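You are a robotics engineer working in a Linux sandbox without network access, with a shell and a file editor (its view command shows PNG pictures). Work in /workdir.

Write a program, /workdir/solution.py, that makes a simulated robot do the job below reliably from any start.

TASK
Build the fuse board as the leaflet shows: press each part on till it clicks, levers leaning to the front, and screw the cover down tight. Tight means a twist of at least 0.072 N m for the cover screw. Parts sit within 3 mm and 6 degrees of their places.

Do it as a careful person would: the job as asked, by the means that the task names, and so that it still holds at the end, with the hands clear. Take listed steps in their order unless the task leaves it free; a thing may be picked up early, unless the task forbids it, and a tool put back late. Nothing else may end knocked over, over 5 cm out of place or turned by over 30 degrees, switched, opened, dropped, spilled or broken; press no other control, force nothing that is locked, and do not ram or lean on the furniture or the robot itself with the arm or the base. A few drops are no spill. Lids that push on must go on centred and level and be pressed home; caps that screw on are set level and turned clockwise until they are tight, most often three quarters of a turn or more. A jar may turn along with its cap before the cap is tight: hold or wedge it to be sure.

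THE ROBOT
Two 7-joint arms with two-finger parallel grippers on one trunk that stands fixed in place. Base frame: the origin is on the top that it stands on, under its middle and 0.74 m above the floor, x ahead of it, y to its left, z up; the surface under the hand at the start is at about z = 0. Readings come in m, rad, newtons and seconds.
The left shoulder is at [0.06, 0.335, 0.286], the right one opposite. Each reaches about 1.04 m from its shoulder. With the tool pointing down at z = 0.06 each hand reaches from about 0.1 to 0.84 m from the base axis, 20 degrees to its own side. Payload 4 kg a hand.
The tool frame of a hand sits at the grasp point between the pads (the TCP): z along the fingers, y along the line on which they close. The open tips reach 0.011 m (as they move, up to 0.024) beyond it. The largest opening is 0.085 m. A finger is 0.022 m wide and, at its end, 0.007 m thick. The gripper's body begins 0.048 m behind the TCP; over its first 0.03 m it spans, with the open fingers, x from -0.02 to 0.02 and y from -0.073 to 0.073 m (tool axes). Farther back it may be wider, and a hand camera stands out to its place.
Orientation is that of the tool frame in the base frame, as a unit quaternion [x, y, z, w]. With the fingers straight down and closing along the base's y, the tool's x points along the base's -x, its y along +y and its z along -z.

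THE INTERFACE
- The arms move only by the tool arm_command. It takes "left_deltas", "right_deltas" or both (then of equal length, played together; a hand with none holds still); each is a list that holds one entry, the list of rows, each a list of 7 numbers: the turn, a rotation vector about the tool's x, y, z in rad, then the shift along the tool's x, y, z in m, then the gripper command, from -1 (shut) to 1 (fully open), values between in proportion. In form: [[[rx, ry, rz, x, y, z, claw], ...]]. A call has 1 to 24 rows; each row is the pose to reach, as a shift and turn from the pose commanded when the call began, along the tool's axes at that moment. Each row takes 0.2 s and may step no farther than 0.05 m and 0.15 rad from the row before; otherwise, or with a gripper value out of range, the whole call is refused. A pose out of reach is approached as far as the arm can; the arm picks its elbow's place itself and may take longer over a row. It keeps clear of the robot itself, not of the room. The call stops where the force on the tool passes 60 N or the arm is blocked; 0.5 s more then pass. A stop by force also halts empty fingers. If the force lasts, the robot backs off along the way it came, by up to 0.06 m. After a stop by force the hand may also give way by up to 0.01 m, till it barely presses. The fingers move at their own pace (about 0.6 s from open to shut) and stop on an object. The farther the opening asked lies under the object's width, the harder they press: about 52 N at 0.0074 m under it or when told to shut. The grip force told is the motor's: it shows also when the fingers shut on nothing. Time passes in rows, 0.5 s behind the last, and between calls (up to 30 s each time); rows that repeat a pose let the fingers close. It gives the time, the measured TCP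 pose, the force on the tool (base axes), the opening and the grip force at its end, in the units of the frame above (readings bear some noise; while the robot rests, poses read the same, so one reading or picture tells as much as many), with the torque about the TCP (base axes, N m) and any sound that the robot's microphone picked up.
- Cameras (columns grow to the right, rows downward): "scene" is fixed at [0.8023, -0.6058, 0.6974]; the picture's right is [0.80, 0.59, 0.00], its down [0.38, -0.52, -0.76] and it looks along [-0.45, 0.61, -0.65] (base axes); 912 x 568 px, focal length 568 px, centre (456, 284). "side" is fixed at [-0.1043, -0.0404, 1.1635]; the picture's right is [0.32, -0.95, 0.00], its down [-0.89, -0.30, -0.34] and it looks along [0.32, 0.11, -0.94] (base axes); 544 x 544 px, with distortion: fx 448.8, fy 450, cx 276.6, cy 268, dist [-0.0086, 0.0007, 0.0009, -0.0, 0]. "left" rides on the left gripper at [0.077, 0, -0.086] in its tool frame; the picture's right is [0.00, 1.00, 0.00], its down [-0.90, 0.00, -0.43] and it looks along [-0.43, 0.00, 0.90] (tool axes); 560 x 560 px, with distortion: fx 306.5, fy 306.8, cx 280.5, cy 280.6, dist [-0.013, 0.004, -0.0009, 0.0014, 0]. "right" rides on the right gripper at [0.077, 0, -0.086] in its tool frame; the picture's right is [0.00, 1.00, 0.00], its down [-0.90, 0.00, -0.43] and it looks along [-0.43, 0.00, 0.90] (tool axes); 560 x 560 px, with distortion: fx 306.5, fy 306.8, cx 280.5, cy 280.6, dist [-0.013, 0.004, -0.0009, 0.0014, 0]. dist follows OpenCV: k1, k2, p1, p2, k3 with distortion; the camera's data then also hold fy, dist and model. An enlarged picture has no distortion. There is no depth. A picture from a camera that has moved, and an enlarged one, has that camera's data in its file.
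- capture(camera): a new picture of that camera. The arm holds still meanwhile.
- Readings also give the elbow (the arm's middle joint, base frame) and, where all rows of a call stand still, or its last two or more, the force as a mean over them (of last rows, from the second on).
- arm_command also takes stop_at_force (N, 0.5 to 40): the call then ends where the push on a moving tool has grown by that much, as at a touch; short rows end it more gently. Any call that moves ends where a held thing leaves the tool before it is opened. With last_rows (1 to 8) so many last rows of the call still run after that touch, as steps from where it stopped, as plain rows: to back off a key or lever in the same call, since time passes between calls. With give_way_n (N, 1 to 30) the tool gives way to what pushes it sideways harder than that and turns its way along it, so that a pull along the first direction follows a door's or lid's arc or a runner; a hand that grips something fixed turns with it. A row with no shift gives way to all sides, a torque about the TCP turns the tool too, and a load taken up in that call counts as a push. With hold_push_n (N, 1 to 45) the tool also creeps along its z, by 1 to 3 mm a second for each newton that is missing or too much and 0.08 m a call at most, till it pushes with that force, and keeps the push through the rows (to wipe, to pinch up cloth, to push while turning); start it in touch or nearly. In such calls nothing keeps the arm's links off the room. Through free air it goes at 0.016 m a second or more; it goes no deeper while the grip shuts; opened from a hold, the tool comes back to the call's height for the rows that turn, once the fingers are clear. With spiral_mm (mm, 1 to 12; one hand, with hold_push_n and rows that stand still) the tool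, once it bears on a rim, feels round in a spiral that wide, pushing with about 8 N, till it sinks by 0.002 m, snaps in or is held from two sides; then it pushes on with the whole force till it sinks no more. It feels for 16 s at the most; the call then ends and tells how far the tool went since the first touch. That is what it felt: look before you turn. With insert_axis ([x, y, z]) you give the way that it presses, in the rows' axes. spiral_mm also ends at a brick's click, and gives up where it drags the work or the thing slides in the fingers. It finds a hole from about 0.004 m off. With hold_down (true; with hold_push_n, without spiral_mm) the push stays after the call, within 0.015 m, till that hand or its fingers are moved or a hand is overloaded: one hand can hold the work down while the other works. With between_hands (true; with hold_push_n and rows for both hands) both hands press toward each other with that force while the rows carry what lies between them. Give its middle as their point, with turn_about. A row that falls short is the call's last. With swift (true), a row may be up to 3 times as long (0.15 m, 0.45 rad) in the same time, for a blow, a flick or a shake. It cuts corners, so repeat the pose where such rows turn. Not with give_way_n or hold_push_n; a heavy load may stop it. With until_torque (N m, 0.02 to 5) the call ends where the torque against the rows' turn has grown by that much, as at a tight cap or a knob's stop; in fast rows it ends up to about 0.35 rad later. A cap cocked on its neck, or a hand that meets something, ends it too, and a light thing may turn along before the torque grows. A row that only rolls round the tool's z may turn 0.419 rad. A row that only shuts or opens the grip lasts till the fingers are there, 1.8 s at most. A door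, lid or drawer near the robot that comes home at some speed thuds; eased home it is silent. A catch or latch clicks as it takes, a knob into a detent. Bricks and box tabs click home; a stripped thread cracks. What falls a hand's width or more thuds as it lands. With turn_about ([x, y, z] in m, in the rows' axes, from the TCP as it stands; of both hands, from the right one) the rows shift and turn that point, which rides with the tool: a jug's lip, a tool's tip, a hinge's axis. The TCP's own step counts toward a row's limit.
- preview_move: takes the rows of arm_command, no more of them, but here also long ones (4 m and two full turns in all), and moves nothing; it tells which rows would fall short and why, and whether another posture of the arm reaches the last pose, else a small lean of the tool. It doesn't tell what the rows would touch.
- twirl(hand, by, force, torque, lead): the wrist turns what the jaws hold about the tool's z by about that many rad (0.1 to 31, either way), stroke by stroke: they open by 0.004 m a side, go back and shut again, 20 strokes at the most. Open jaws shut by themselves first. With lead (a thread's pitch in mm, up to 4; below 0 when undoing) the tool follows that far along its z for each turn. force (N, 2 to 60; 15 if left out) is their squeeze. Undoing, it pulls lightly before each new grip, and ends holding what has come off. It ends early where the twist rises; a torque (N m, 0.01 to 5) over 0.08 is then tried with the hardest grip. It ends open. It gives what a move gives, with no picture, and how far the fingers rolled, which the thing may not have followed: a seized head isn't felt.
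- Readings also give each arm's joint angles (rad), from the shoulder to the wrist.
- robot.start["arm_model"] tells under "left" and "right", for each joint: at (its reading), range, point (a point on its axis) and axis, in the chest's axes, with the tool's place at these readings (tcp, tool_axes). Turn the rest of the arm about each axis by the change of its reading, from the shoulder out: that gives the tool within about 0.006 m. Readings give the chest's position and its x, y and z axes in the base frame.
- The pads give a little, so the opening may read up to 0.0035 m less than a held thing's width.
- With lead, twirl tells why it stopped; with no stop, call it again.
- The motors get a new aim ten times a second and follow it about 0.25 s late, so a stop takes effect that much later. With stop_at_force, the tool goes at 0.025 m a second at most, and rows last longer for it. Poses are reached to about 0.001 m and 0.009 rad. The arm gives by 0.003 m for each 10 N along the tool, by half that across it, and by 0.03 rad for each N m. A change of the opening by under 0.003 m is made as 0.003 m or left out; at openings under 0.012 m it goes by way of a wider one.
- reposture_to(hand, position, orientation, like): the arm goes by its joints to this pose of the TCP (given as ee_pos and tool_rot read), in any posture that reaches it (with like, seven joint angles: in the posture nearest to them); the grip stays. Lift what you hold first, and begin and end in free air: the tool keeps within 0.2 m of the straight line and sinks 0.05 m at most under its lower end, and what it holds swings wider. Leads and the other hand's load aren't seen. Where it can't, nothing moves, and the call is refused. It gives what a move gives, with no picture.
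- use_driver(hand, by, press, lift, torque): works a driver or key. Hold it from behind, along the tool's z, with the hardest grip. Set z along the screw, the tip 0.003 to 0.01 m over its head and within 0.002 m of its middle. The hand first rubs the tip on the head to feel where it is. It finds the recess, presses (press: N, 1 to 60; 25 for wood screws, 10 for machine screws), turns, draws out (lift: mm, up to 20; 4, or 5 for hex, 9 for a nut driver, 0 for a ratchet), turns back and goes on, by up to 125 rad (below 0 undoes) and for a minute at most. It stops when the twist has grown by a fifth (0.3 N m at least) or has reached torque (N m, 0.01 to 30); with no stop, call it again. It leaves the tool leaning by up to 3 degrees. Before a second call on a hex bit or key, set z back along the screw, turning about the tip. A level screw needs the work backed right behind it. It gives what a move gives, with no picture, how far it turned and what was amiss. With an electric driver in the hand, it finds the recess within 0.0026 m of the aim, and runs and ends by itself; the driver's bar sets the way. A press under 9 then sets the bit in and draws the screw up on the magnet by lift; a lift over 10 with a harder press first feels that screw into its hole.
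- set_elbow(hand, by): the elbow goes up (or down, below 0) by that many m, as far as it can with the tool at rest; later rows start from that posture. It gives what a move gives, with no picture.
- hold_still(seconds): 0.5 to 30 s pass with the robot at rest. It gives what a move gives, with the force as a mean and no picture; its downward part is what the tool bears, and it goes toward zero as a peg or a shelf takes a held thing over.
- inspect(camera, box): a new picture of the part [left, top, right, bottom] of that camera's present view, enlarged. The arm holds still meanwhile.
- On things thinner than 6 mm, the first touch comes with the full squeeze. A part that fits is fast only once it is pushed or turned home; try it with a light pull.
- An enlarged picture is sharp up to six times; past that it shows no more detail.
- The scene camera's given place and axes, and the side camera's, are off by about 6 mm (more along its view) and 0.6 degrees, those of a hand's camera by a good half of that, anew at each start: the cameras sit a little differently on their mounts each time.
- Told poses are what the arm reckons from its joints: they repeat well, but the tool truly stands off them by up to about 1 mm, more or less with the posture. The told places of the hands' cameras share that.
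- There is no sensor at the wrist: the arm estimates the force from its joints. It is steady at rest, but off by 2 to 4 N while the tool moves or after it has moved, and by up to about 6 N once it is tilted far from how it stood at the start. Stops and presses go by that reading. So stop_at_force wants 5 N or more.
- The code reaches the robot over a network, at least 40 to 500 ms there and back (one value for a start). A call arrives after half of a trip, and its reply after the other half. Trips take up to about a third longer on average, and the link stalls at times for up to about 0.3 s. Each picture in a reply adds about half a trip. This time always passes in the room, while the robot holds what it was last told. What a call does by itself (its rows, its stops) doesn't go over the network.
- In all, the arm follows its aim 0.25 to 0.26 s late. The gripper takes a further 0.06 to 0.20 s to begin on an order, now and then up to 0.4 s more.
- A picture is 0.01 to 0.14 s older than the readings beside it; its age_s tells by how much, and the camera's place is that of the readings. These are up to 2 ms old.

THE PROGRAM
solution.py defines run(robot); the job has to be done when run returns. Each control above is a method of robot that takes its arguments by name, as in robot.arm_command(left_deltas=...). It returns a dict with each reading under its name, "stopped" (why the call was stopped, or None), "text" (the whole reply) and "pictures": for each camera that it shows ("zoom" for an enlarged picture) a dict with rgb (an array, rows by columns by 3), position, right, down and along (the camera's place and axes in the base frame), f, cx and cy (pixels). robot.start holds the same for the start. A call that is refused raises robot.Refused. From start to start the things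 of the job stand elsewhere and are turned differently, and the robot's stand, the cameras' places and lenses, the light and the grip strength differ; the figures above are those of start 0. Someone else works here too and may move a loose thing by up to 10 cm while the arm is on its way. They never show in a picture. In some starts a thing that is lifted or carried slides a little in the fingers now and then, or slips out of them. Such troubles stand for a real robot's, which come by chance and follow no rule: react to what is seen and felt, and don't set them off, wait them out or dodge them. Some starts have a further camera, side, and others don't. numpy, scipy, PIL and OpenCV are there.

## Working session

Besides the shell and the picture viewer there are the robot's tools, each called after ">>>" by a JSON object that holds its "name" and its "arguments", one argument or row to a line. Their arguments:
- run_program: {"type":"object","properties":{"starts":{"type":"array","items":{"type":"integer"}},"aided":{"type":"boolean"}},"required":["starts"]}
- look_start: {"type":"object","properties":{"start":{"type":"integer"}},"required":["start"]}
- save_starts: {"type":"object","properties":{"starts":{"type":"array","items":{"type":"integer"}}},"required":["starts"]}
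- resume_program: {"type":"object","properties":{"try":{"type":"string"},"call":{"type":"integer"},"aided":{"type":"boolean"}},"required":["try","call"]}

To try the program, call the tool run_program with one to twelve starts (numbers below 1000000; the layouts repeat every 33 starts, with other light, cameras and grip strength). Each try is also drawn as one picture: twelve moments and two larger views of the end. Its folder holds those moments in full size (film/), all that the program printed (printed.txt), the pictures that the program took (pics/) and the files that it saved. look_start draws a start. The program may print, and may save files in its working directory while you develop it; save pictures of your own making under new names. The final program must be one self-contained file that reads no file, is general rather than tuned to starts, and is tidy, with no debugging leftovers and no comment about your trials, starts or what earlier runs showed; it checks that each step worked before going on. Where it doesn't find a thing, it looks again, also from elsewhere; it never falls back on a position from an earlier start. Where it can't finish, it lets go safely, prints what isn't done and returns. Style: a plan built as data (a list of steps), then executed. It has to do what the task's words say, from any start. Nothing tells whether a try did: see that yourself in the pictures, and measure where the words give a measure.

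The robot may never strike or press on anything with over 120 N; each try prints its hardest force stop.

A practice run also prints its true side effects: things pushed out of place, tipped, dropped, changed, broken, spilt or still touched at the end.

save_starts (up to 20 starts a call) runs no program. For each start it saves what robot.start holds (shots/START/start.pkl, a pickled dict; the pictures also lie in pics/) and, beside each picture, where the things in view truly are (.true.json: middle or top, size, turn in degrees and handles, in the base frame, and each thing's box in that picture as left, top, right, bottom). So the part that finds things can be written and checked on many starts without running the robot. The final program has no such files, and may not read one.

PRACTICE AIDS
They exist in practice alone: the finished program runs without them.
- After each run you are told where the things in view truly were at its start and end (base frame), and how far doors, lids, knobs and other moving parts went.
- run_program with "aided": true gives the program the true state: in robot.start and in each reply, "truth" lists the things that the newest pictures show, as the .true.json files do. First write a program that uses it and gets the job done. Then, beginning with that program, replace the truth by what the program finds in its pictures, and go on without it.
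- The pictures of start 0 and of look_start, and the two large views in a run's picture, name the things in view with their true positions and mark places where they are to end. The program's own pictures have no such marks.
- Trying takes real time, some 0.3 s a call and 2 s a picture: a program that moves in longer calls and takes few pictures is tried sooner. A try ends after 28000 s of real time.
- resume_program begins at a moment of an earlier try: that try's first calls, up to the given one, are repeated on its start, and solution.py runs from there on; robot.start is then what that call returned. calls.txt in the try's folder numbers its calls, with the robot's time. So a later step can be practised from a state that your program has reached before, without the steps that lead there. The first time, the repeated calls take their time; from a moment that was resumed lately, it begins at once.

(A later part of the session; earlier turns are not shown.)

```bash
cd /workdir; cat src/i_scout.py
```

```text
# ---------------------------------------------------------------- looking

BOARD_TOP = 465                     # mm: how high the board at the back of the bench may be
WIDE_VIEWS = [                      # arm, camera's place, what it looks at, heading in degrees
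    (1, (0.35, -0.11, 0.572), (0.28, -0.1, 0), 15), (1, (0.47, -0.22, 0.59), (0.5, -0.22, 0), 10),
    (1, (0.37, -0.41, 0.572), (0.3, -0.38, 0), -15), (0, (0.36, 0.52, 0.572), (0.28, 0.53, 0), 25),
    (0, (0.46, 0.42, 0.59), (0.48, 0.42, 0), 10), (0, (0.35, 0.16, 0.572), (0.28, 0.15, 0), -20),
    (0, (0.55, 0.08, 0.6), (0.78, 0, 0), -20)]
FOUND = 0.33                        # the grade from which a sighting counts
TRUST = 0.08                        # by how much a new idea of a thing's pose has to beat the old one, or an odd way up a usual one
RAW_SPREAD = np.array([8 * MM, 8 * MM, 8 * MM, 0.02, 0.02, 0.04])       # the errors of a view before calibration
VIEW_SPREAD = np.array([1.5 * MM, 1.5 * MM, MM, 0.004, 0.004, 0.006])   # and after it
GRIP_SPREAD = np.array([3 * MM, 0.8 * MM, 3 * MM, 0.012, 0.1, 0.012])
PLACE_SPREAD = np.array([2 * MM, 1.5 * MM, 2 * MM, 0.015, 0.03, 0.015])


class Scout:
    """Keeps the poses of the things up to date from the hands' pictures."""

    def __init__(self, planner, pilot):
        self.planner, self.pilot, self.box = planner, pilot, planner.box

    def look(self, arm, at=None, span=0.0):
        """A view from an arm's camera; enlarged to span around a point, if one is given."""
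        robot = [body for each in self.planner.arms for body in each.bodies()] + [(shape, np.eye(4)) for shape in mast_shapes()]
        return View(arm.picture(at, span), arm.pose @ arm.camera, arm.mount, robot)

    def vacant(self, thing, at, *without):
        """Whether a thing at a pose would be clear of all else that is known."""
        others = [(shape if thing.small else shape.envelope, T) for shape, T in self.planner.bodies(thing, *without)]
        return thing.shape.clearance(at[None], others, SNUG)[0] > -3.5 * MM

    def note(self, thing, seen):
        thing.pose, thing.seen = seen.pose, seen
        for other in self.planner.things:
            if other.nest and other.nest[0] is thing:
                other.pose = seen.pose @ other.nest[1]
                other.sockets = (other.pose, *other.sockets[1:])

    def find(self, things, areas, views, fallen=True):
        """Searches areas (view, middle, span) for things and gives each its best sighting that is vacant. Tells those found."""
        sightings, bodies = [], self.planner.bodies(*things)
        for view, middle, span in areas:
            plans = cache(partial(Plan, view, middle=middle, span=span, bodies=bodies))
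            for thing in things:
                for way_up, template in enumerate(thing.templates[:None if fallen else len(thing.rests)]):
                    known = [(thing.pose, TRUST)] if thing.pose is not None and thing.template_at(thing.pose) is template else []
                    for guess, trust in known + [(guess, 0) for guess in plans(template.cell).search(template, 8 if thing.small else 3)]:
                        gaps = (gap(guess, seen.pose) for _, seen, other in sightings if other is thing)
                        if self.vacant(thing, guess, *things) and not any(far < 2 * template.cell and angle < 0.12 for far, angle in gaps):
                            familiar = thing.pose is not None and np.linalg.norm(apply(guess, thing.shape.middle) - thing.middle) < 0.012
                            seen = examine(template, guess, views, bodies, 2 * template.cell, familiar)
                            sightings.append((seen.grade + trust - TRUST * (way_up >= len(thing.rests)), seen, thing))
        missing = list(things)
        for _, seen, thing in sorted(sightings, key=lambda entry: -entry[0]):
            if thing in missing and seen.grade > FOUND and self.vacant(thing, seen.pose, *missing):
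                self.note(thing, seen)
                missing.remove(thing)
        return [thing for thing in things if thing not in missing]

    def refine(self, thing, views):
        """Fits a thing that has been found more closely, and checks which way round it is."""
        bodies = self.planner.bodies(thing)
        seen = examine(thing.seen.template, thing.pose, views, bodies)
        if template := thing.template_at(turned := thing.reversed(seen.pose)):
            strict = partial(examine, views=views, bodies=bodies, familiar=False)
            if strict(template, turned).grade > strict(seen.template, seen.pose).grade + TRUST:
                seen = examine(template, turned, views, bodies)
        if seen.grade > FOUND:
            self.note(thing, seen)
        return seen

    def sight(self, thing, view, spread, reaches, aside=(0,)):
        """A fixed thing as one view shows it, with all the errors of that view: the best of the fits that start so many mm aside."""
        starts, bodies = [nudge(thing.pose, step) for step in steps(x=aside, y=aside)], self.planner.bodies(thing)
        return max((fit(thing.shape, start, [view], start, spread, reaches, bodies) for start in starts), key=lambda seen: seen.support)

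    def calibrate(self, views):
        """Finds how the cameras truly sit on the hands, from (arm, view) of the box."""
        for reaches, aside in (((10, 6, 3, 2), (0, -8, 8)), ((3, 2, 1), (0, -3, 3)), ((2, 1), (0,))):
            fits = [(arm, view, self.sight(self.box, view, RAW_SPREAD, np.array(reaches) * MM, aside)) for arm, view in views
                    if view.shows(apply(self.box.pose, self.box.shape.vertices)).mean() > 0.6]
            sightings = [(arm.side, view.told, inv(view.pose) @ seen.pose, seen.doubt) for arm, view, seen in fits if seen.support > 0.45]
            self.box.pose = calibrate(self.box.pose, sightings, {arm.side: arm.mount for arm in self.planner.arms})

    def fence(self, floor, *solids):
        """Keeps the hands above a floor, and away from the mast and from solids in the frame of the box."""
        self.planner.floor = floor
        self.planner.fixtures = [(shape, np.eye(4)) for shape in mast_shapes()] + [(Shape([solid]), self.box.pose) for solid in solids]

    def sweep(self):
        """Looks over the bench from high up, and finds the box. Gives (arm, view, what it looks at) for each picture."""
        arms, shots, boxes = self.planner.arms, [], []
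        for arm in arms:
            arm.claw = FULL_OPENING
            arm.rise(max(BOARD_TOP * MM + 0.035 - arm.pose[2, 3], 0))
        self.fence(BOARD_TOP * MM - 0.01)
        for index, eye, target, heading in WIDE_VIEWS:
            if self.pilot.travel(arms[index], eye_pose(eye, target, heading * DEG)):
                shots.append((arms[index], view := self.look(arms[index]), np.array(target)))
                if self.find([self.box], [(view, np.array(target), 0.32)], [view]):
                    boxes.append(self.box.seen)
        if not boxes:
            raise Snag("the box isn't found")
        self.note(self.box, max(boxes, key=lambda seen: seen.grade * seen.shown))
        return shots

    def circle(self):
        """Looks at the box closely with each hand, from several sides. Gives (arm, view) for each picture."""
        shots = []
        for arm, angle in itertools.product(self.planner.arms, (-85, 85, 0)):
            bearing = math.atan2(*(self.box.middle - arm.chain.shoulder)[1::-1])
            if self.pilot.overlook([arm], self.box.middle, 0.25, bearing + (angle + np.array([0, -15, 15])) * DEG):
                shots.append((arm, self.look(arm)))
        return shots

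    def survey(self):
        """Calibrates the cameras on the box, finds all things, and fences off the board behind them and the wall at their side."""
        planner, shots = self.planner, self.sweep()
        self.fence(0.11, board := block("", both(1500), (420, 620), (0, BOARD_TOP)), block("", both(350), (190, 420), (0, 280)))
        self.calibrate(close := [shot[:2] for shot in shots] + self.circle())
        behind = apply(self.box.pose, (0, 0.32, 0.1))
        if arm := self.pilot.overlook(planner.arms, behind, 0.52):
            shots.append((arm, self.look(arm), behind))
        self.fence(0.3, board)
        views, areas = [view for _, view, *_ in close + shots[-1:]], [(view, target, 0.32) for _, view, target in shots]
        wanted = [thing for thing in planner.things if thing is not self.box and not thing.nest]
        leaflet, *others = sorted(wanted, key=lambda thing: -thing.shape.radius)
        if not self.find([leaflet], [(view, behind, 0.18) for view, *_ in areas[-4:]], views):
            self.search(leaflet, behind)
        slid = (examine(leaflet.seen.template, nudge(leaflet.pose, step), views, planner.bodies(leaflet), 8 * MM)
                for step in steps(x=range(-72, 73, 12)))
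        self.note(leaflet, max(slid, key=lambda seen: seen.grade))
        for group in (others[:1], others[1:]):
            self.find(group, areas, views, fallen=False)
        points = np.vstack([apply(thing.pose, (thing.bulk or thing.shape).vertices) for thing in planner.things if thing.pose is not None])
        points = apply(inv(self.box.pose), np.vstack([points, np.zeros(3), *(0.75 * arm.chain.shoulder for arm in planner.arms)]))
        planner.bench = ConvexHull(apply(self.box.pose, grid(*zip(points.min(0), points.max(0))))[:, :2]).equations
        left = points[:, 0].min() / MM - 150
        self.fence(0.0, board, block("", (left - 300, left), both(1500), (0, 1500)))
        for thing in others:
            if thing.pose is None:
                self.search(thing)
            else:
                self.refine(thing, views)

    def confirm(self, arm, thing, view):
        """Whether a thing that has just been found holds good in a second picture: an enlarged one if it is small, else one from aslant."""
        middle, radius, views = thing.middle, thing.shape.radius, [view]
        if thing.small:
            views = [self.look(arm, middle, 0.04)]
        elif self.pilot.aim([arm], middle, 0.2 + 1.2 * radius, [(sight, abs(sight @ thing.pose[:3, 1])) for sight in sight_lines(35, 8)]):
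            views.append(self.look(arm))
        thing.pose = None
        return bool(self.find([thing], [(each, middle, radius + 0.012) for each in views], views)) and thing.seen.grade > 1.3 * FOUND

    def spy(self, thing, place):
        """Whether a lost thing is found around a place. The hands keep high enough to pass over it."""
        planner, floor = self.planner, self.planner.floor
        planner.floor, found = max(floor, 0.09), False
        with suppress(Snag):
            if arm := self.pilot.overlook([arm for arm in planner.arms if not arm.load], place, 0.28 + 1.2 * thing.shape.radius):
                self.review(view := self.look(arm), thing)
                found = self.find([thing], [(view, place, 0.22)], [view]) and self.confirm(arm, thing, view)
        planner.floor, thing.pose = floor, thing.pose if found else None
        return found

    def search(self, thing, start=None):
        """Looks for a thing: near to start or to where it was last, then in its sockets, then from many places."""
        if start is None:
            known = [each.middle for each in self.planner.things if each.pose is not None]
            start = np.median(known, axis=0) if thing.pose is None else thing.middle
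        thing.pose = thing.nest = None
        if self.spy(thing, start * (1, 1, 0) + 0.02 * Z) or any(self.stands(thing, at) for at in thing.sockets):
            return
        places, bench = grid(*(np.arange(low, high, 0.2) for low, high in BENCH.T), [0.02]), self.planner.bench
        if bench is not None:
            places = places[(places[:, :2] @ bench[:, :2].T + bench[:, 2]).max(1) < 0.12]
        places = places[np.argsort(np.linalg.norm(places - start, axis=1))]
        if not any(self.spy(thing, place) for place in [*places, *places[:16] + (0.07, 0.07, 0)]):
            raise Stuck(f"the {thing.name} can't be found")

    def stands(self, thing, at, arm=None):
        """Whether a small thing is seen to stand in a hole: by an arm from where that is, or else from other sides."""
        idle, middle = [each for each in self.planner.arms if not each.load], apply(at, thing.shape.middle)
        others = (self.pilot.aim(idle, middle, 0.22, [(sight, 0.0) for sight in side]) for side in np.split(sight_lines(35, 12), 3))
        aslant = (each for each in itertools.chain([arm], others) if each and unit(apply(each.pose, CAMERA) - middle)[2] < 0.94)
        thing.pose, thing.seen = at, None
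        for error, support in (self.centre(each, thing.shape, at) for each in aslant):
            if support > 0.53 and np.linalg.norm(error[:3, 3]) < 4 * MM:
                return True
        thing.pose = None
        return False

    def review(self, view, *without):
        """Checks the loose things that a view shows, and follows those that have been moved."""
        for thing in self.planner.things:
            if thing.loose and thing.pose is not None and thing.seen and thing not in without and view.shows(thing.middle[None])[0]:
                here = examine(thing.seen.template, thing.pose, [view], self.planner.bodies(thing))
                if here.shown > 0.7 and here.grade < 0.7 * FOUND:
                    before = thing.seen
                    if self.find([thing], [(view, thing.middle, 0.13)], [view]) and thing.seen.grade < 1.5 * FOUND:
                        self.note(thing, before)

    def respot(self, arm, thing):
        """Looks anew at a thing on the bench, or at one that stands on another. Tells whether it is in the picture."""
        view = self.look(arm)
        self.review(view, thing)
        if thing.seen:
            found = bool(self.find([thing], [(view, thing.middle, 0.12)], [view]))
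            return found and (self.confirm(arm, thing, view) if thing.small else self.refine(thing, [view]).shown > 0.4)
        if thing.nest:
            self.refine(thing.nest[0], [view])
        if thing.small:
            view = self.look(arm, thing.middle, 0.04)
        seen = self.sight(thing, view, VIEW_SPREAD * (1, 1, 0, 0, 0, 0), (2 * MM, MM, MM / 2))
        thing.pose = seen.pose
        return seen.support > 0.35

    def centre(self, arm, shape, at):
        """Finds a small round thing at a known height. Gives its shift from a pose, and how well the view bears that out."""
        view = self.look(arm, apply(at, shape.middle), 0.03)
        seen = best_fit(shape, at, [view], pose(at[:3, 3]), np.array([1.5, 1.5, 0, 0, 0, 0]) * MM, steps(x=(-2, 0, 2), y=(-2, 0, 2)), ())
        return seen.pose @ inv(at), seen.support

    def sense_load(self, arm, view):
        """Finds how a held thing sits between the pads. Tells how well the view bears that out."""
        thing = arm.load
        settle = partial(best_fit, thing.shape, thing.pose, [view], arm.pads, GRIP_SPREAD, bodies=self.planner.bodies(thing))
        seen = settle(steps())
        for enough, slides, pitches in ((0.76, (-5, 0, 5), (0,)), (0.58, range(-14, 15, 7), range(-24, 25, 12))):
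            if seen.support < enough and (slid := settle(steps(x=slides, z=slides, pitch=pitches))).support > seen.support + 0.12:
                seen = slid
        kept, turned = (fit(thing.shape, at, [view], arm.pads, GRIP_SPREAD / 3, (1.5 * MM, MM), self.planner.bodies(thing))
                        for at in (seen.pose, thing.reversed(seen.pose)))
        if max(seen.support, kept.support) + 0.06 < turned.support > 0.66:
            seen = turned
        arm.hold(thing, replace(arm.grip, pose=inv(seen.pose) @ arm.pose))
        return seen.support

    def anchor(self, view, thing):
        """Shifts a view so that a fixed thing shows where it is known to be. Gives the shift; None if too little of it shows."""
        seen = self.sight(thing, view, VIEW_SPREAD, (4 * MM, 2 * MM, MM, MM / 2))
        if seen.support < 0.4 or np.linalg.det(seen.doubt) > np.prod(VIEW_SPREAD ** 2) / 500:
            return None
        view.told = (error := thing.pose @ inv(seen.pose)) @ view.told
        return error

    def gauge(self, holder, views, anchor):
        """Fits a held thing as views show it against a fixed one. The first view is the holder's."""
        thing, errors = holder.load, [self.anchor(view, anchor) for view in views]
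        own = np.eye(4) if errors[0] is None else errors[0]
        seen = best_fit(thing.shape, own @ thing.pose, [view for view, error in zip(views, errors) if error is not None], own @ holder.pads,
                        PLACE_SPREAD, [*steps(x=(0, -3, 3)), *steps(z=(-3, 3))], self.planner.bodies(thing))
        if own is errors[0]:
            holder.hold(thing, replace(holder.grip, pose=inv(seen.pose) @ own @ holder.pose))
        return seen
```

```bash
cd /workdir; cat src/j_hands.py
```

```text
# ---------------------------------------------------------------- taking, passing on and setting down

TOUCH = 9                           # newtons by which the push grows when the hand meets something


class Hands:
    """Gets a thing into the grip that its berth calls for."""

    def __init__(self, planner, pilot, scout):
        self.planner, self.pilot, self.scout = planner, pilot, scout

    def holder(self, thing):
        return next((arm for arm in self.planner.arms if arm.load is thing), None)

    def arrive(self, arm, path, alone=True):
        """Brings the tool to the start of a short path that it has to follow next."""
        if not self.pilot.travel(arm, path[0], path, alone):
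            raise Snag(f"no route for the {arm.side} arm")

    def see_load(self, arm):
        """Looks at what a hand holds. Gives the view, and whether the thing could be made out in it."""
        thing, before = arm.load, arm.load.middle
        if not arm.grips(arm.grip):
            raise Snag(f"the {thing.name} is no longer held as it was")
        view = self.scout.look(arm)
        support = 1 if thing.small else self.scout.sense_load(arm, view)
        return view, support > (0.45 if np.linalg.norm(thing.middle - before) < 6 * MM else 0.58)

    def check_load(self, arm):
        """The same in free air, where a thing that can't be made out is laid down to be taken anew. Gives the view."""
        thing, (view, clear) = arm.load, self.see_load(arm)
        if not clear:
            arm.play([arm.pose] * 2)
            if arm.grips(arm.grip):
                self.lay_down(arm)
                self.scout.search(thing)
            raise Snag(f"the {thing.name} can't be made out in the hand")
        return view

    def approach(self, thing, holds):
        """Brings a hand over a thing for the first of the (arm, grip) that has a route, and gives that pair or None."""
        for arm, grip in itertools.islice(holds, 6):
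            path, arm.claw = descent(thing.pose @ grip.pose), grip.ready
            if self.pilot.travel(arm, path[0], path):
                return arm, grip
        return None

    def pick(self, thing, arm, grip):
        """Takes the thing over which the hand hovers."""
        for _ in range(3):
            before = thing.pose
            if not self.scout.respot(arm, thing):
                self.scout.search(thing)
            if thing.small and before[2, 2] * thing.pose[2, 2] > 0.99:      # on end, it is the same all round
                thing.pose = pose(thing.pose[:3, 3], before[:3, :3])
            distance, angle = gap(before, thing.pose)
            tool = thing.pose @ grip.pose
            if gap(arm.pose, raised(tool, HOVER))[0] > 0.02 or angle > 0.3 or self.planner.fits(arm, thing, thing.pose, grip) == math.inf:
                raise Snag(f"the {thing.name} is not as it was")
            arm.go(raised(tool, HOVER))
            if distance < 5 * MM:
                break
        if arm.feel(tool, TOUCH) and arm.pose[2, 3] > tool[2, 3] + 2.5 * MM:
            arm.go(raised(tool, HOVER))
            raise Snag(f"the hand met something over the {thing.name}")
        arm.set_claw(0)
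        if not arm.grips(grip):
            width = arm.opening
            arm.set_claw(max(grip.ready, width + SLACK))
            arm.go(raised(tool, HOVER))
            self.scout.search(thing)
            raise Snag(f"the fingers shut to {width:.0f} mm at the {thing.name}")
        place = thing.pose
        arm.hold(thing, grip)
        if stopped := arm.play(line(arm.pose, raised(arm.pose, HOVER), 0.012)):
            if arm.grips(grip):
                arm.feel(tool, TOUCH)
                self.let_go(arm, grip.ready, place)
            raise Snag(f"the {thing.name} wasn't lifted: {stopped}")
        thing.nest, thing.home = None, place if thing.home is None else thing.home
        self.check_load(arm)

    def let_go(self, arm, opening, at):
        """Leaves the held thing at a pose, and rises clear of it."""
        thing = arm.load
        arm.hold(None, None)
        thing.pose = at
        arm.set_claw(opening)
        arm.rise(HOVER)

    def set_down(self, arm, at):
        """Sets the held thing on the bench."""
        thing = arm.load
        self.arrive(arm, descent(at @ arm.grip.pose))
        self.scout.review(self.check_load(arm), thing)
        tool = at @ arm.grip.pose
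        if not self.scout.vacant(thing, at) or gripper_shape(arm.grip.width).lowest(tool) < 0:
            raise Snag(f"the {thing.name} can't be set down as planned")
        arm.go(raised(tool, HOVER))
        resting = arm.force
        if not arm.feel(raised(tool, 6 * MM), TOUCH):
            arm.feel(raised(tool, -3 * MM), 5, 1.2 * MM)
        if arm.pose[2, 3] > tool[2, 3] + 5 * MM:
            arm.go(raised(tool, HOVER))
            raise Snag(f"something is under the {thing.name}")
        arm.ease(resting)
        self.let_go(arm, arm.grip.ready, at)
        if not self.scout.respot(arm, thing):
            self.scout.search(thing)

    def sink(self, arm, tool):
        """Goes down toward a pose till what the hand holds touches something, and leaves it there."""
        resting = arm.force
        arm.feel(tool, 6)
        arm.ease(resting)
        self.let_go(arm, FULL_OPENING, arm.load.pose)

    def lay_down(self, arm):
        """Lowers what a hand holds, however it sits there, till it touches a free part of the bench, and lets go."""
        thing = arm.load
        for tool in itertools.islice(self.planner.clearings(arm), 5):
            top = raised(tool, thing.shape.radius + HOVER)
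            if np.allclose(tool[:2], arm.pose[:2]) or self.pilot.travel(arm, top, through([top, tool])):
                return self.sink(arm, tool)
        raise Stuck(f"there is no place to set the {thing.name} down")

    def hand_over(self, giver, meeting):
        thing, taker, grip = giver.load, self.planner.other(giver), meeting.grip
        self.arrive(giver, advance(meeting.pose @ giver.grip.pose)[::-1])
        taker.claw = grip.ready
        self.arrive(taker, advance(thing.pose @ grip.pose), alone=False)
        giver.play([giver.pose])
        self.check_load(giver)
        if not self.planner.compatible(giver.grip, grip, 2 * SNUG):
            raise Snag(f"the {thing.name} has slid too far to be handed over")
        frame, starts = pose(thing.middle, taker.pose[:3, :3]), steps(x=(-3.5, 0, 3.5), y=(-3, 0, 3))
        seen = best_fit(thing.shape, thing.pose, [self.scout.look(taker)], frame, np.repeat([1.5 * MM, 0.01], 3), starts, ())
        tool = seen.pose @ grip.pose
        taker.go(clear := tool @ shift(z=-STANDOFF))
        if not taker.feel(tool, TOUCH):
            taker.set_claw(0)
        if taker.claw or not taker.grips(grip):
            taker.set_claw(grip.ready)
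            taker.go(clear)
            raise Snag(f"the {taker.side} hand didn't get hold of the {thing.name}")
        giver.set_claw(giver.grip.ready)
        giver.hold(None, None)
        taker.hold(thing, grip)
        giver.go(giver.pose @ shift(z=-STANDOFF), 0.015)

    def make_way(self, thing):
        """Moves a part that keeps the hands from a thing to a free place. Tells whether there was one that could be moved."""
        planner = self.planner
        for blocker, reserved in planner.blockers(thing):
            everyway = planner.everyway(blocker)
            holds = ((arm, grip) for arm, grip, _ in itertools.islice(planner.holds(blocker, blocker.pose, everyway), 10)
                     if not resting_grip(blocker, grip) or planner.stopover(arm, blocker, grip, everyway, reserved) is not None)
            if hold := self.approach(blocker, holds):
                self.pick(blocker, *hold)
                self.put_aside(hold[0], reserved)
                return True
        return False

    def put_aside(self, arm, reserved=()):
        planner, thing = self.planner, arm.load
        everyway = planner.everyway(thing)
        if not resting_grip(thing, arm.grip):
            if meeting := planner.meeting(arm, thing, arm.grip, [hold for hold in everyway if resting_grip(thing, hold[1])]):
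                self.hand_over(arm, meeting)
                arm = planner.other(arm)
        if (at := planner.stopover(arm, thing, arm.grip, everyway, reserved)) is not None:
            return self.set_down(arm, at)
        self.lay_down(arm)
        self.scout.search(thing)

    def bring(self, thing, berth):
        """Ends with the thing held over its berth. Gives the arm, and the pose that the thing is to get."""
        planner = self.planner
        for arm in planner.arms:
            if arm.load not in (None, thing):
                self.put_aside(arm)
        finishers, spare = planner.finishers(thing, berth), replace(berth, poses=berth.spares)
        for _ in range(12):
            if not (arm := self.holder(thing)):
                if hold := self.approach(thing, planner.first_holds(thing, finishers)):
                    self.pick(thing, *hold)
                elif not self.make_way(thing):
                    planner.care = max(planner.care - 0.3, 0.4)
                    self.scout.search(thing)
                    raise Snag(f"no way to take the {thing.name} is found")
            elif docking := planner.docking(arm, thing, arm.grip, berth) or planner.docking(arm, thing, arm.grip, spare):
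                self.arrive(arm, berth.path(docking[1], arm.grip))
                self.check_load(arm)
                if planner.docking(arm, thing, arm.grip, replace(berth, poses=[docking[1]])):
                    return arm, docking[1]
            elif meeting := planner.meeting(arm, thing, arm.grip, finishers):
                self.hand_over(arm, meeting)
            elif (at := planner.stopover(arm, thing, arm.grip, finishers)) is not None \
                    or (at := planner.stopover(arm, thing, arm.grip, planner.passers(thing, finishers))) is not None:
                self.set_down(arm, at)
            else:
                self.put_aside(arm)
        raise Snag(f"the {thing.name} doesn't get into a good grip")

    def take_stock(self):
        """After a snag: notes where it came, and finds out whether what was held still is."""
        for arm in self.planner.arms:
            if arm.errand is not None:
                arm.shunned.append((arm.errand, SETBACK))
        for arm in self.planner.arms:
            arm.play([arm.pose] * 2)
            if (thing := arm.load) and not arm.grips(arm.grip):
                if arm.opening > 3:
                    self.lay_down(arm)
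                arm.hold(None, None)
                arm.set_claw(FULL_OPENING)
                self.scout.search(thing)
        for thing in self.planner.things:
            if thing.pose is None and self.planner.bench is not None:
                self.scout.search(thing)
```

```bash
cd /workdir; cat src/k_fitter.py src/z_plan.py
```

```text
# ---------------------------------------------------------------- the steps of the job

HARDEST_PUSH = 52                   # newtons
TWIST = 0.3                         # N m to which the screws are done up: well over the noise of the reading
DRIVER_PUSH = 12                    # newtons
STROKE, STROKES = 270 * DEG, 14     # of the screwdriver
UNWIND = 3 * DEG                    # by which it is turned back to free its tip
RECESS = 3 * MM                     # how deep that goes into a head
SEATED = 3.5 * MM                   # how far above its place the cover may be felt or seen to sit
HEAD = np.array([0, 0, 20 * MM])    # the top of a screw
SCREW_DEPTH = 13                    # mm by which a screw sinks into its hole before it is turned


class Landing:
    """Guides a thing to its berth under the eyes of both hands, measuring it against a fixed anchor."""

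    def __init__(self, hands, thing, berth, anchor, span=0.11):
        self.hands, self.scout, self.thing, self.berth, self.anchor, self.span = hands, hands.scout, thing, berth, anchor, span
        self.arm, self.target = hands.bring(thing, berth)
        foot = thing.shape.skin[thing.shape.skin[:, 2] < 0.051]
        self.marks = foot[::len(foot) // 40]
        self.helper = hands.pilot.watch(self.arm, self.target, apply(self.target, self.marks))
        self.tool, self.top, self.resting = self.target @ self.arm.grip.pose, self.arm.pose[2, 3], self.arm.force

    @property
    def height(self):
        """Of the thing above its place."""
        return self.arm.pose[2, 3] - self.tool[2, 3]

    def leave(self):
        self.arm.rise(max(self.top - self.arm.pose[2, 3], 0))

    def back_out(self, reason):
        self.leave()
        raise Snag(f"the {self.thing.name} {reason}")

    def views(self, *arms):
        here, there = (apply(T, self.marks.mean(0)) for T in (self.thing.pose, self.target))
        return [self.scout.look(arm, (here + there) / 2, self.span + np.linalg.norm(here - there) / 2) for arm in arms if arm]

    def locate(self):
        """Finds where the held thing is, and so where the tool has to go. Gives the thing's pose."""
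        if not self.arm.grips(self.arm.grip):
            self.back_out("is no longer held as it was")
        whole, _ = self.hands.see_load(self.arm)
        own = self.views(self.arm) if self.anchor.small else [whole]
        seen = self.scout.gauge(self.arm, own + self.views(self.helper), self.anchor)
        self.tool = self.target @ inv(seen.pose) @ self.arm.pose
        return seen.pose

    def descend(self):
        """Takes the thing along its way, and holds it exactly at the last point of that."""
        arm, way = self.arm, self.berth.way
        self.locate()
        if not self.hands.planner.docking(arm, self.thing, arm.grip, replace(self.berth, poses=[self.target])):
            self.back_out("has slid in the fingers")
        arm.go(pose(way[0]) @ self.tool)
        arm.trim(pose(way[0]) @ self.tool)
        arm.heard = ""
        for offset in way[1:]:
            if arm.feel(pose(offset) @ self.tool, TOUCH):
                self.back_out(f"met something {self.height / MM:.0f} mm above its place")
        self.align()

    def align(self):
        arm, offset = self.arm, pose(self.berth.way[-1])
        for _ in range(3):
            errors = np.abs(apply(self.locate(), self.marks) - apply(offset @ self.target, self.marks)).max(0)
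            if errors.max() > 9 * MM:
                self.back_out("has slid in the fingers")
            if np.all(errors < (0.6 * MM, 0.6 * MM, 2 * MM)):
                break
            arm.play([offset @ self.tool])
            arm.trim(offset @ self.tool)
        self.resting = arm.force

    def touch(self, force=7):
        """Goes straight down till it touches, or is a little under the place."""
        self.arm.feel(raised(self.arm.pose, -self.height - 5 * MM), force, 1.5 * MM)

    def press(self):
        """Pushes straight down, ever harder, till there is a click. Tells whether there was one."""
        arm = self.arm
        self.touch()
        arm.trim(raised(self.tool, self.height))
        for push in range(15, 2 * HARDEST_PUSH, 7):
            if "snap" in arm.heard or arm.force[2] - self.resting[2] > HARDEST_PUSH:
                break
            arm.bear(min(push, HARDEST_PUSH + 6), self.resting, self.tool[:3, 3])
        arm.ease(self.resting)
        return "snap" in arm.heard

    def release(self):
        self.arm.ease(self.resting)
        self.hands.let_go(self.arm, self.arm.grip.width + SLACK, self.target)
        self.thing.loose, self.thing.seen = False, None

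    def check_seat(self):
        thing, views = self.thing, self.views(self.arm, self.helper)
        seen = best_fit(thing.shape, thing.pose, views, pose(thing.middle), PLACE_SPREAD, steps(z=(0, 4, 8)), ())
        if (apply(seen.pose, self.marks) - apply(self.target, self.marks))[:, 2].max() > SEATED:
            thing.pose = seen.pose
            raise Snag(f"the {thing.name} doesn't sit in its place")


class Winder:
    """Turns a screw with the driver that a hand holds to its head."""

    def __init__(self, arm, screw, top):
        self.arm, self.screw, self.top = arm, screw, top
        self.start, self.twists, self.seats = arm.load.pose, [], []

    @property
    def tip(self):
        return self.arm.load.pose[:3, 3]

    @property
    def head(self):
        return apply(self.screw.pose, HEAD)

    @property
    def twist(self):
        """On the tool, over what has been usual."""
        return self.arm.torque[2] - np.median(self.twists)

    def push(self, rows):
        self.arm.step([np.eye(4)] * rows, hold_push_n=DRIVER_PUSH)

    def tight(self):
        """Whether two readings show enough of a twist."""
        if self.twist < TWIST:
            return False
        self.push(2)
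        return self.twist > 0.8 * TWIST

    def stroke(self):
        """Presses the tip into the head and turns. Tells how far, and whether the screw is then tight."""
        arm, track = self.arm, []
        self.push(7)
        for angle in np.arange(9) * STROKE / 9:
            track.append((angle, self.tip))
            self.twists.append(arm.torque[2])
            stopped = arm.roll(STROKE / 9, hold_push_n=DRIVER_PUSH)
            if stopped or not arm.grips(arm.grip) or np.linalg.norm(self.tip[:2] - self.start[:2, 3]) > 4.5 * MM:
                raise Snag(f"the screwdriver has slid off the {self.screw.name}")
            self.screw.pose = raised(self.screw.pose, np.clip(self.tip[2] + RECESS, self.top + 2 * MM, self.head[2]) - self.head[2])
            if tight := self.tight():
                break
        deepest = min(tip[2] for _, tip in self.seats + track)
        self.seats += [(turned, tip) for turned, tip in track if tip[2] < deepest + 1.2 * MM]
        return angle + STROKE / 9, tight

    def recess(self):
        """Where the tip has to be as a stroke begins. Held a little off its axis, it seems to go round a small circle in the recess."""
        terms = np.array([(1, np.exp(-1j * angle)) for angle, _ in self.seats] + [(0, 0.7)])
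        place = np.linalg.lstsq(terms, np.array([complex(*tip[:2]) for _, tip in self.seats] + [0]), rcond=None)[0].sum()
        return np.array([place.real, place.imag, self.head[2] - RECESS])

    def swing_back(self, angle):
        """Draws the tip out, turns back, and holds it over the recess again."""
        arm, place = self.arm, self.recess() + 2 * RECESS * self.start[:3, 2]
        arm.step([pose(height * MM * self.start[:3, 2] @ arm.pose[:3, :3]) for height in (6, 12)])
        if self.tip[2] < place[2] - MM:
            arm.rise(place[2] - self.tip[2])
        for _ in range(2):
            arm.roll(-angle / 2)
        arm.play([pose(place, self.start[:3, :3]) @ arm.grip.pose])
        for _ in range(3):
            if np.linalg.norm((place - self.tip)[:2]) > 0.35 * MM:
                arm.play([pose(place - self.tip) @ arm.pose])

    def wind(self):
        """Turns till the screw is tight, and gives the twist. While its head stands high, it has to be so at two strokes."""
        was_tight = False
        for _ in range(STROKES):
            (angle, tight), twist = self.stroke(), self.twist
            self.arm.roll(-UNWIND)
            if tight and (was_tight or self.head[2] < self.top + 6.5 * MM):
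                return twist
            self.swing_back(angle - UNWIND)
            was_tight = tight
        raise Snag(f"the {self.screw.name} doesn't get tight")


class Fitter:
    def __init__(self, robot, things):
        self.things = {thing.name: thing for thing in things}
        self.arms, self.box = [Arm(robot, "left"), Arm(robot, "right")], self.things["box"]
        self.screws = [thing for thing in things if thing.name.endswith("screw")]
        self.planner = Planner(self.arms, self.box, things, [(shape, np.eye(4)) for shape in mast_shapes()])
        self.pilot = Pilot(self.planner)
        self.scout = Scout(self.planner, self.pilot)
        self.hands = Hands(self.planner, self.pilot, self.scout)

    def berth(self, place, way, twins=(UPRIGHT,), lean=17 * DEG, frame=None):
        """A berth from a place and a way in, given in mm in the frame of the box or in another one."""
        frame = self.box.pose if frame is None else frame
        return Berth([frame @ pose(np.multiply(place, MM)) @ twin for twin in twins], np.multiply(way, MM) @ self.box.pose[:3, :3].T, lean)

    def survey(self):
        self.scout.survey()

    def press_on(self, name, place, way, twins=(UPRIGHT,)):
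        landing = Landing(self.hands, self.things[name], self.berth(place, way, twins), self.box)
        landing.descend()
        if not landing.press():
            landing.locate()
            if not landing.press():
                landing.leave()
                self.hands.check_load(landing.arm)
                self.hands.put_aside(landing.arm)
                raise Snag(f"the {name} didn't click")
        landing.release()

    def put_on_cover(self, name, place, way):
        landing = Landing(self.hands, self.things[name], self.berth(place, way, lean=35 * DEG), self.box, span=0.19)
        landing.descend()
        landing.touch(TOUCH)
        if landing.height > SEATED:
            landing.back_out(f"met something {landing.height / MM:.0f} mm above its place")
        landing.release()
        landing.check_seat()

    def set_screw(self, hole, way):
        """Takes whichever screw is the readiest. One that has slipped into the hole stays there."""
        hole = self.box.pose @ pose(np.multiply(hole, MM))
        seat = raised(hole, -SCREW_DEPTH * MM)
        screw = max((each for each in self.screws if each.loose),
                    key=lambda each: (np.allclose(each.pose, seat), bool(self.hands.holder(each)), round(each.pose[2, 2])))
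        screw.sockets = (screw.sockets[0], seat)
        if not np.allclose(screw.pose, seat):
            self.insert(screw, hole, seat, way)
        screw.loose = False

    def insert(self, screw, hole, seat, way):
        if screw.pose[2, 2] < -0.99:        # on its head, it may be taken from any side
            sides = (at for at in screw.pose @ ROUND if any(self.planner.holds(screw, at, self.planner.everyway(screw))))
            screw.pose = next(sides, screw.pose)
        berth = self.berth((0, 0, 4 - SCREW_DEPTH), way, ROUND, 47 * DEG, hole)
        arm, target = self.hands.bring(screw, berth)
        error, support = self.scout.centre(arm, disc_shape(3.4), hole)
        tool = (error if support > 0.6 else UPRIGHT) @ target @ arm.grip.pose
        arm.go(pose(berth.way[-1]) @ tool)
        arm.seek(8, 6)
        if arm.pose[2, 3] > tool[2, 3] + 2.5 * MM or not arm.grips(arm.grip):
            arm.rise(berth.way[0][2])
            raise Snag(f"the {screw.name} doesn't go into its hole")
        self.hands.let_go(arm, arm.grip.width + SLACK, seat)
        if not self.scout.stands(screw, seat, arm):
            raise Snag(f"the {screw.name} isn't seen in its hole")

    def over_head(self, screw, driver, way):
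        """The most upright berth in which the driver can turn a screw; if possible, in the hand that has it."""
        head, holder = apply(screw.pose, HEAD), self.hands.holder(driver)
        leaning = [[pose(head) @ turn(unit(np.cross(Z, arm.chain.shoulder - head)) * lean * DEG) @ spun
                    for arm in self.arms[:2 if lean else 1] for spun in ROUND] for lean in (0, 3, 6, 9, 11.5)]
        berths = [Berth(poses, np.multiply(way, MM), 17 * DEG, STROKE + 0.2, spares) for poses, spares in itertools.pairwise(leaning)]
        kept = (berth for berth in berths if holder and self.planner.docking(holder, driver, holder.grip, berth))
        for berth in itertools.chain(kept, (berth for berth in berths if self.planner.finishers(driver, berth))):
            return berth
        raise Stuck(f"the {screw.name} is out of the screwdriver's reach")

    def tighten(self, hole, way):
        hole, driver = apply(self.box.pose, np.multiply(hole, MM)), self.things["screwdriver"]
        screw = min(self.screws, key=lambda each: np.linalg.norm(each.middle - hole))
        landing = Landing(self.hands, driver, self.over_head(screw, driver, way), screw, span=0.04)
        landing.descend()
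        self.pilot.park(self.planner.other(landing.arm))
        landing.touch(5)
        try:
            twist = Winder(landing.arm, screw, COVER_TOP * MM).wind()
        finally:
            landing.leave()
        print(f"  tight at {twist:.2f} N m")

    def put_back(self, name):
        tool = self.things[name]
        places = tool.home @ np.array([shift(y=aside * MM) for aside in (0, -8, 8, -16, 16)])
        place = places[np.argmax(tool.shape.clearance(places, self.planner.bodies(tool), 0.07))]
        self.hands.set_down(*self.hands.bring(tool, Berth([place], np.array([HOVER * Z]), 66 * DEG)))

    def withdraw(self):
        for arm in self.arms:
            self.pilot.park(arm)

    def give_up(self):
        """Sets down what the hands hold and takes them away, as far as that can be done."""
        for action in (self.hands.put_aside, self.hands.lay_down, lambda arm: self.hands.sink(arm, raised(arm.pose, -arm.pose[2, 3]))):
            for arm in self.arms:
                with suppress(Snag, Stuck):
                    if arm.load:
                        action(arm)
        for arm in self.arms:
            with suppress(Snag):
                self.pilot.park(arm)


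# ---------------------------------------------------------------- the plan

MODULES = {"isolator": "red", "surge module": "orange", "earth leakage trip": "black", "purple breaker": "purple",
           "blue breaker": "blue", "grey breaker": "grey", "yellow breaker": "yellow", "green breaker": "green", "blank": "dark"}
HOLES = {"left": (-SCREW_X, 0, COVER_TOP), "right": (SCREW_X, 0, COVER_TOP)}
INTO_TRAY = [(0, 0, 60), (0, 0, 10)]
ONTO_RAIL = [(-5, 0, 92), (-5, 0, 30), (-0.2, 0, 25), (0, 0, 11)]
TRIES = 10


def make_things():
    holder = Thing("screw holder", holder_shape((-HOLDER_X, HOLDER_X)), [UPRIGHT], bulk=holder_shape(), loose=False, part=False)
    return [Thing("box", box_shape(), [UPRIGHT], loose=False),
            holder, screw("first screw", holder, -HOLDER_X), screw("second screw", holder, HOLDER_X),
            Thing("leaflet", leaflet_shape(), [shift(y=-95 * MM)], bulk=leaflet_bulk(), loose=False, part=False),
            *itertools.starmap(module, MODULES.items()), bar("green bar", "green"), bar("blue bar", "blue"), busbar(), cover(), driver()]


def make_plan():
    """The steps in the leaflet's order: a label, what to do, and with what. Places are in mm in the frame of the box."""
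    plan = [("find everything", Fitter.survey, {})]
    plan += [(f"press on the {name}", Fitter.press_on, dict(name=name, place=(x, TRAY_Y, 30.5), way=INTO_TRAY, twins=[UPRIGHT, HALF_TURN]))
             for name, x in (("green bar", -TRAY_X), ("blue bar", TRAY_X))]
    plan += [(f"press on the {name}", Fitter.press_on, dict(name=name, place=(SLOTS[colour][0], RAIL_Y, 9), way=ONTO_RAIL))
             for name, colour in MODULES.items()]
    plan += [("press on the busbar", Fitter.press_on, dict(name="busbar", place=(-27, -52, 51.5), way=[(0, 0, 50), (0, 0, 12)])),
             ("put on the cover", Fitter.put_on_cover, dict(name="cover", place=(0, 0, 40), way=[(0, 0, 62), (0, 0, 38)]))]
    plan += [(f"set a screw in the {side} hole", Fitter.set_screw, dict(hole=hole, way=[(0, 0, 40), (0, 0, 12)]))
             for side, hole in HOLES.items()]
    plan += [(f"tighten the screw on the {side}", Fitter.tighten, dict(hole=hole, way=[(0, 0, 28), (0, 0, 9)]))
             for side, hole in HOLES.items()]
    return plan + [("put the screwdriver back", Fitter.put_back, dict(name="screwdriver")), ("take the hands away", Fitter.withdraw, {})]


def carry_out(fitter, action, arguments):
    """Does one step, taking it up again after each snag."""
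    fitter.planner.care = 1.0
    for arm in fitter.arms:
        arm.errand, arm.shunned = None, []
    for attempt in range(TRIES):
        try:
            if attempt:
                fitter.hands.take_stock()
            return action(fitter, **arguments)
        except Snag as snag:
            print(f"  {snag}")
    raise Stuck("it went wrong too often")


def run(robot):
    fitter, plan = Fitter(robot, make_things()), make_plan()
    for index, (label, action, arguments) in enumerate(plan):
        print(label)
        try:
            carry_out(fitter, action, arguments)
        except Exception as reason:
            fitter.give_up()
            print(f"Stopped: {reason}. Not done: {'; '.join(step[0] for step in plan[index:])}.")
            return
    print("The fuse board is built.")
```

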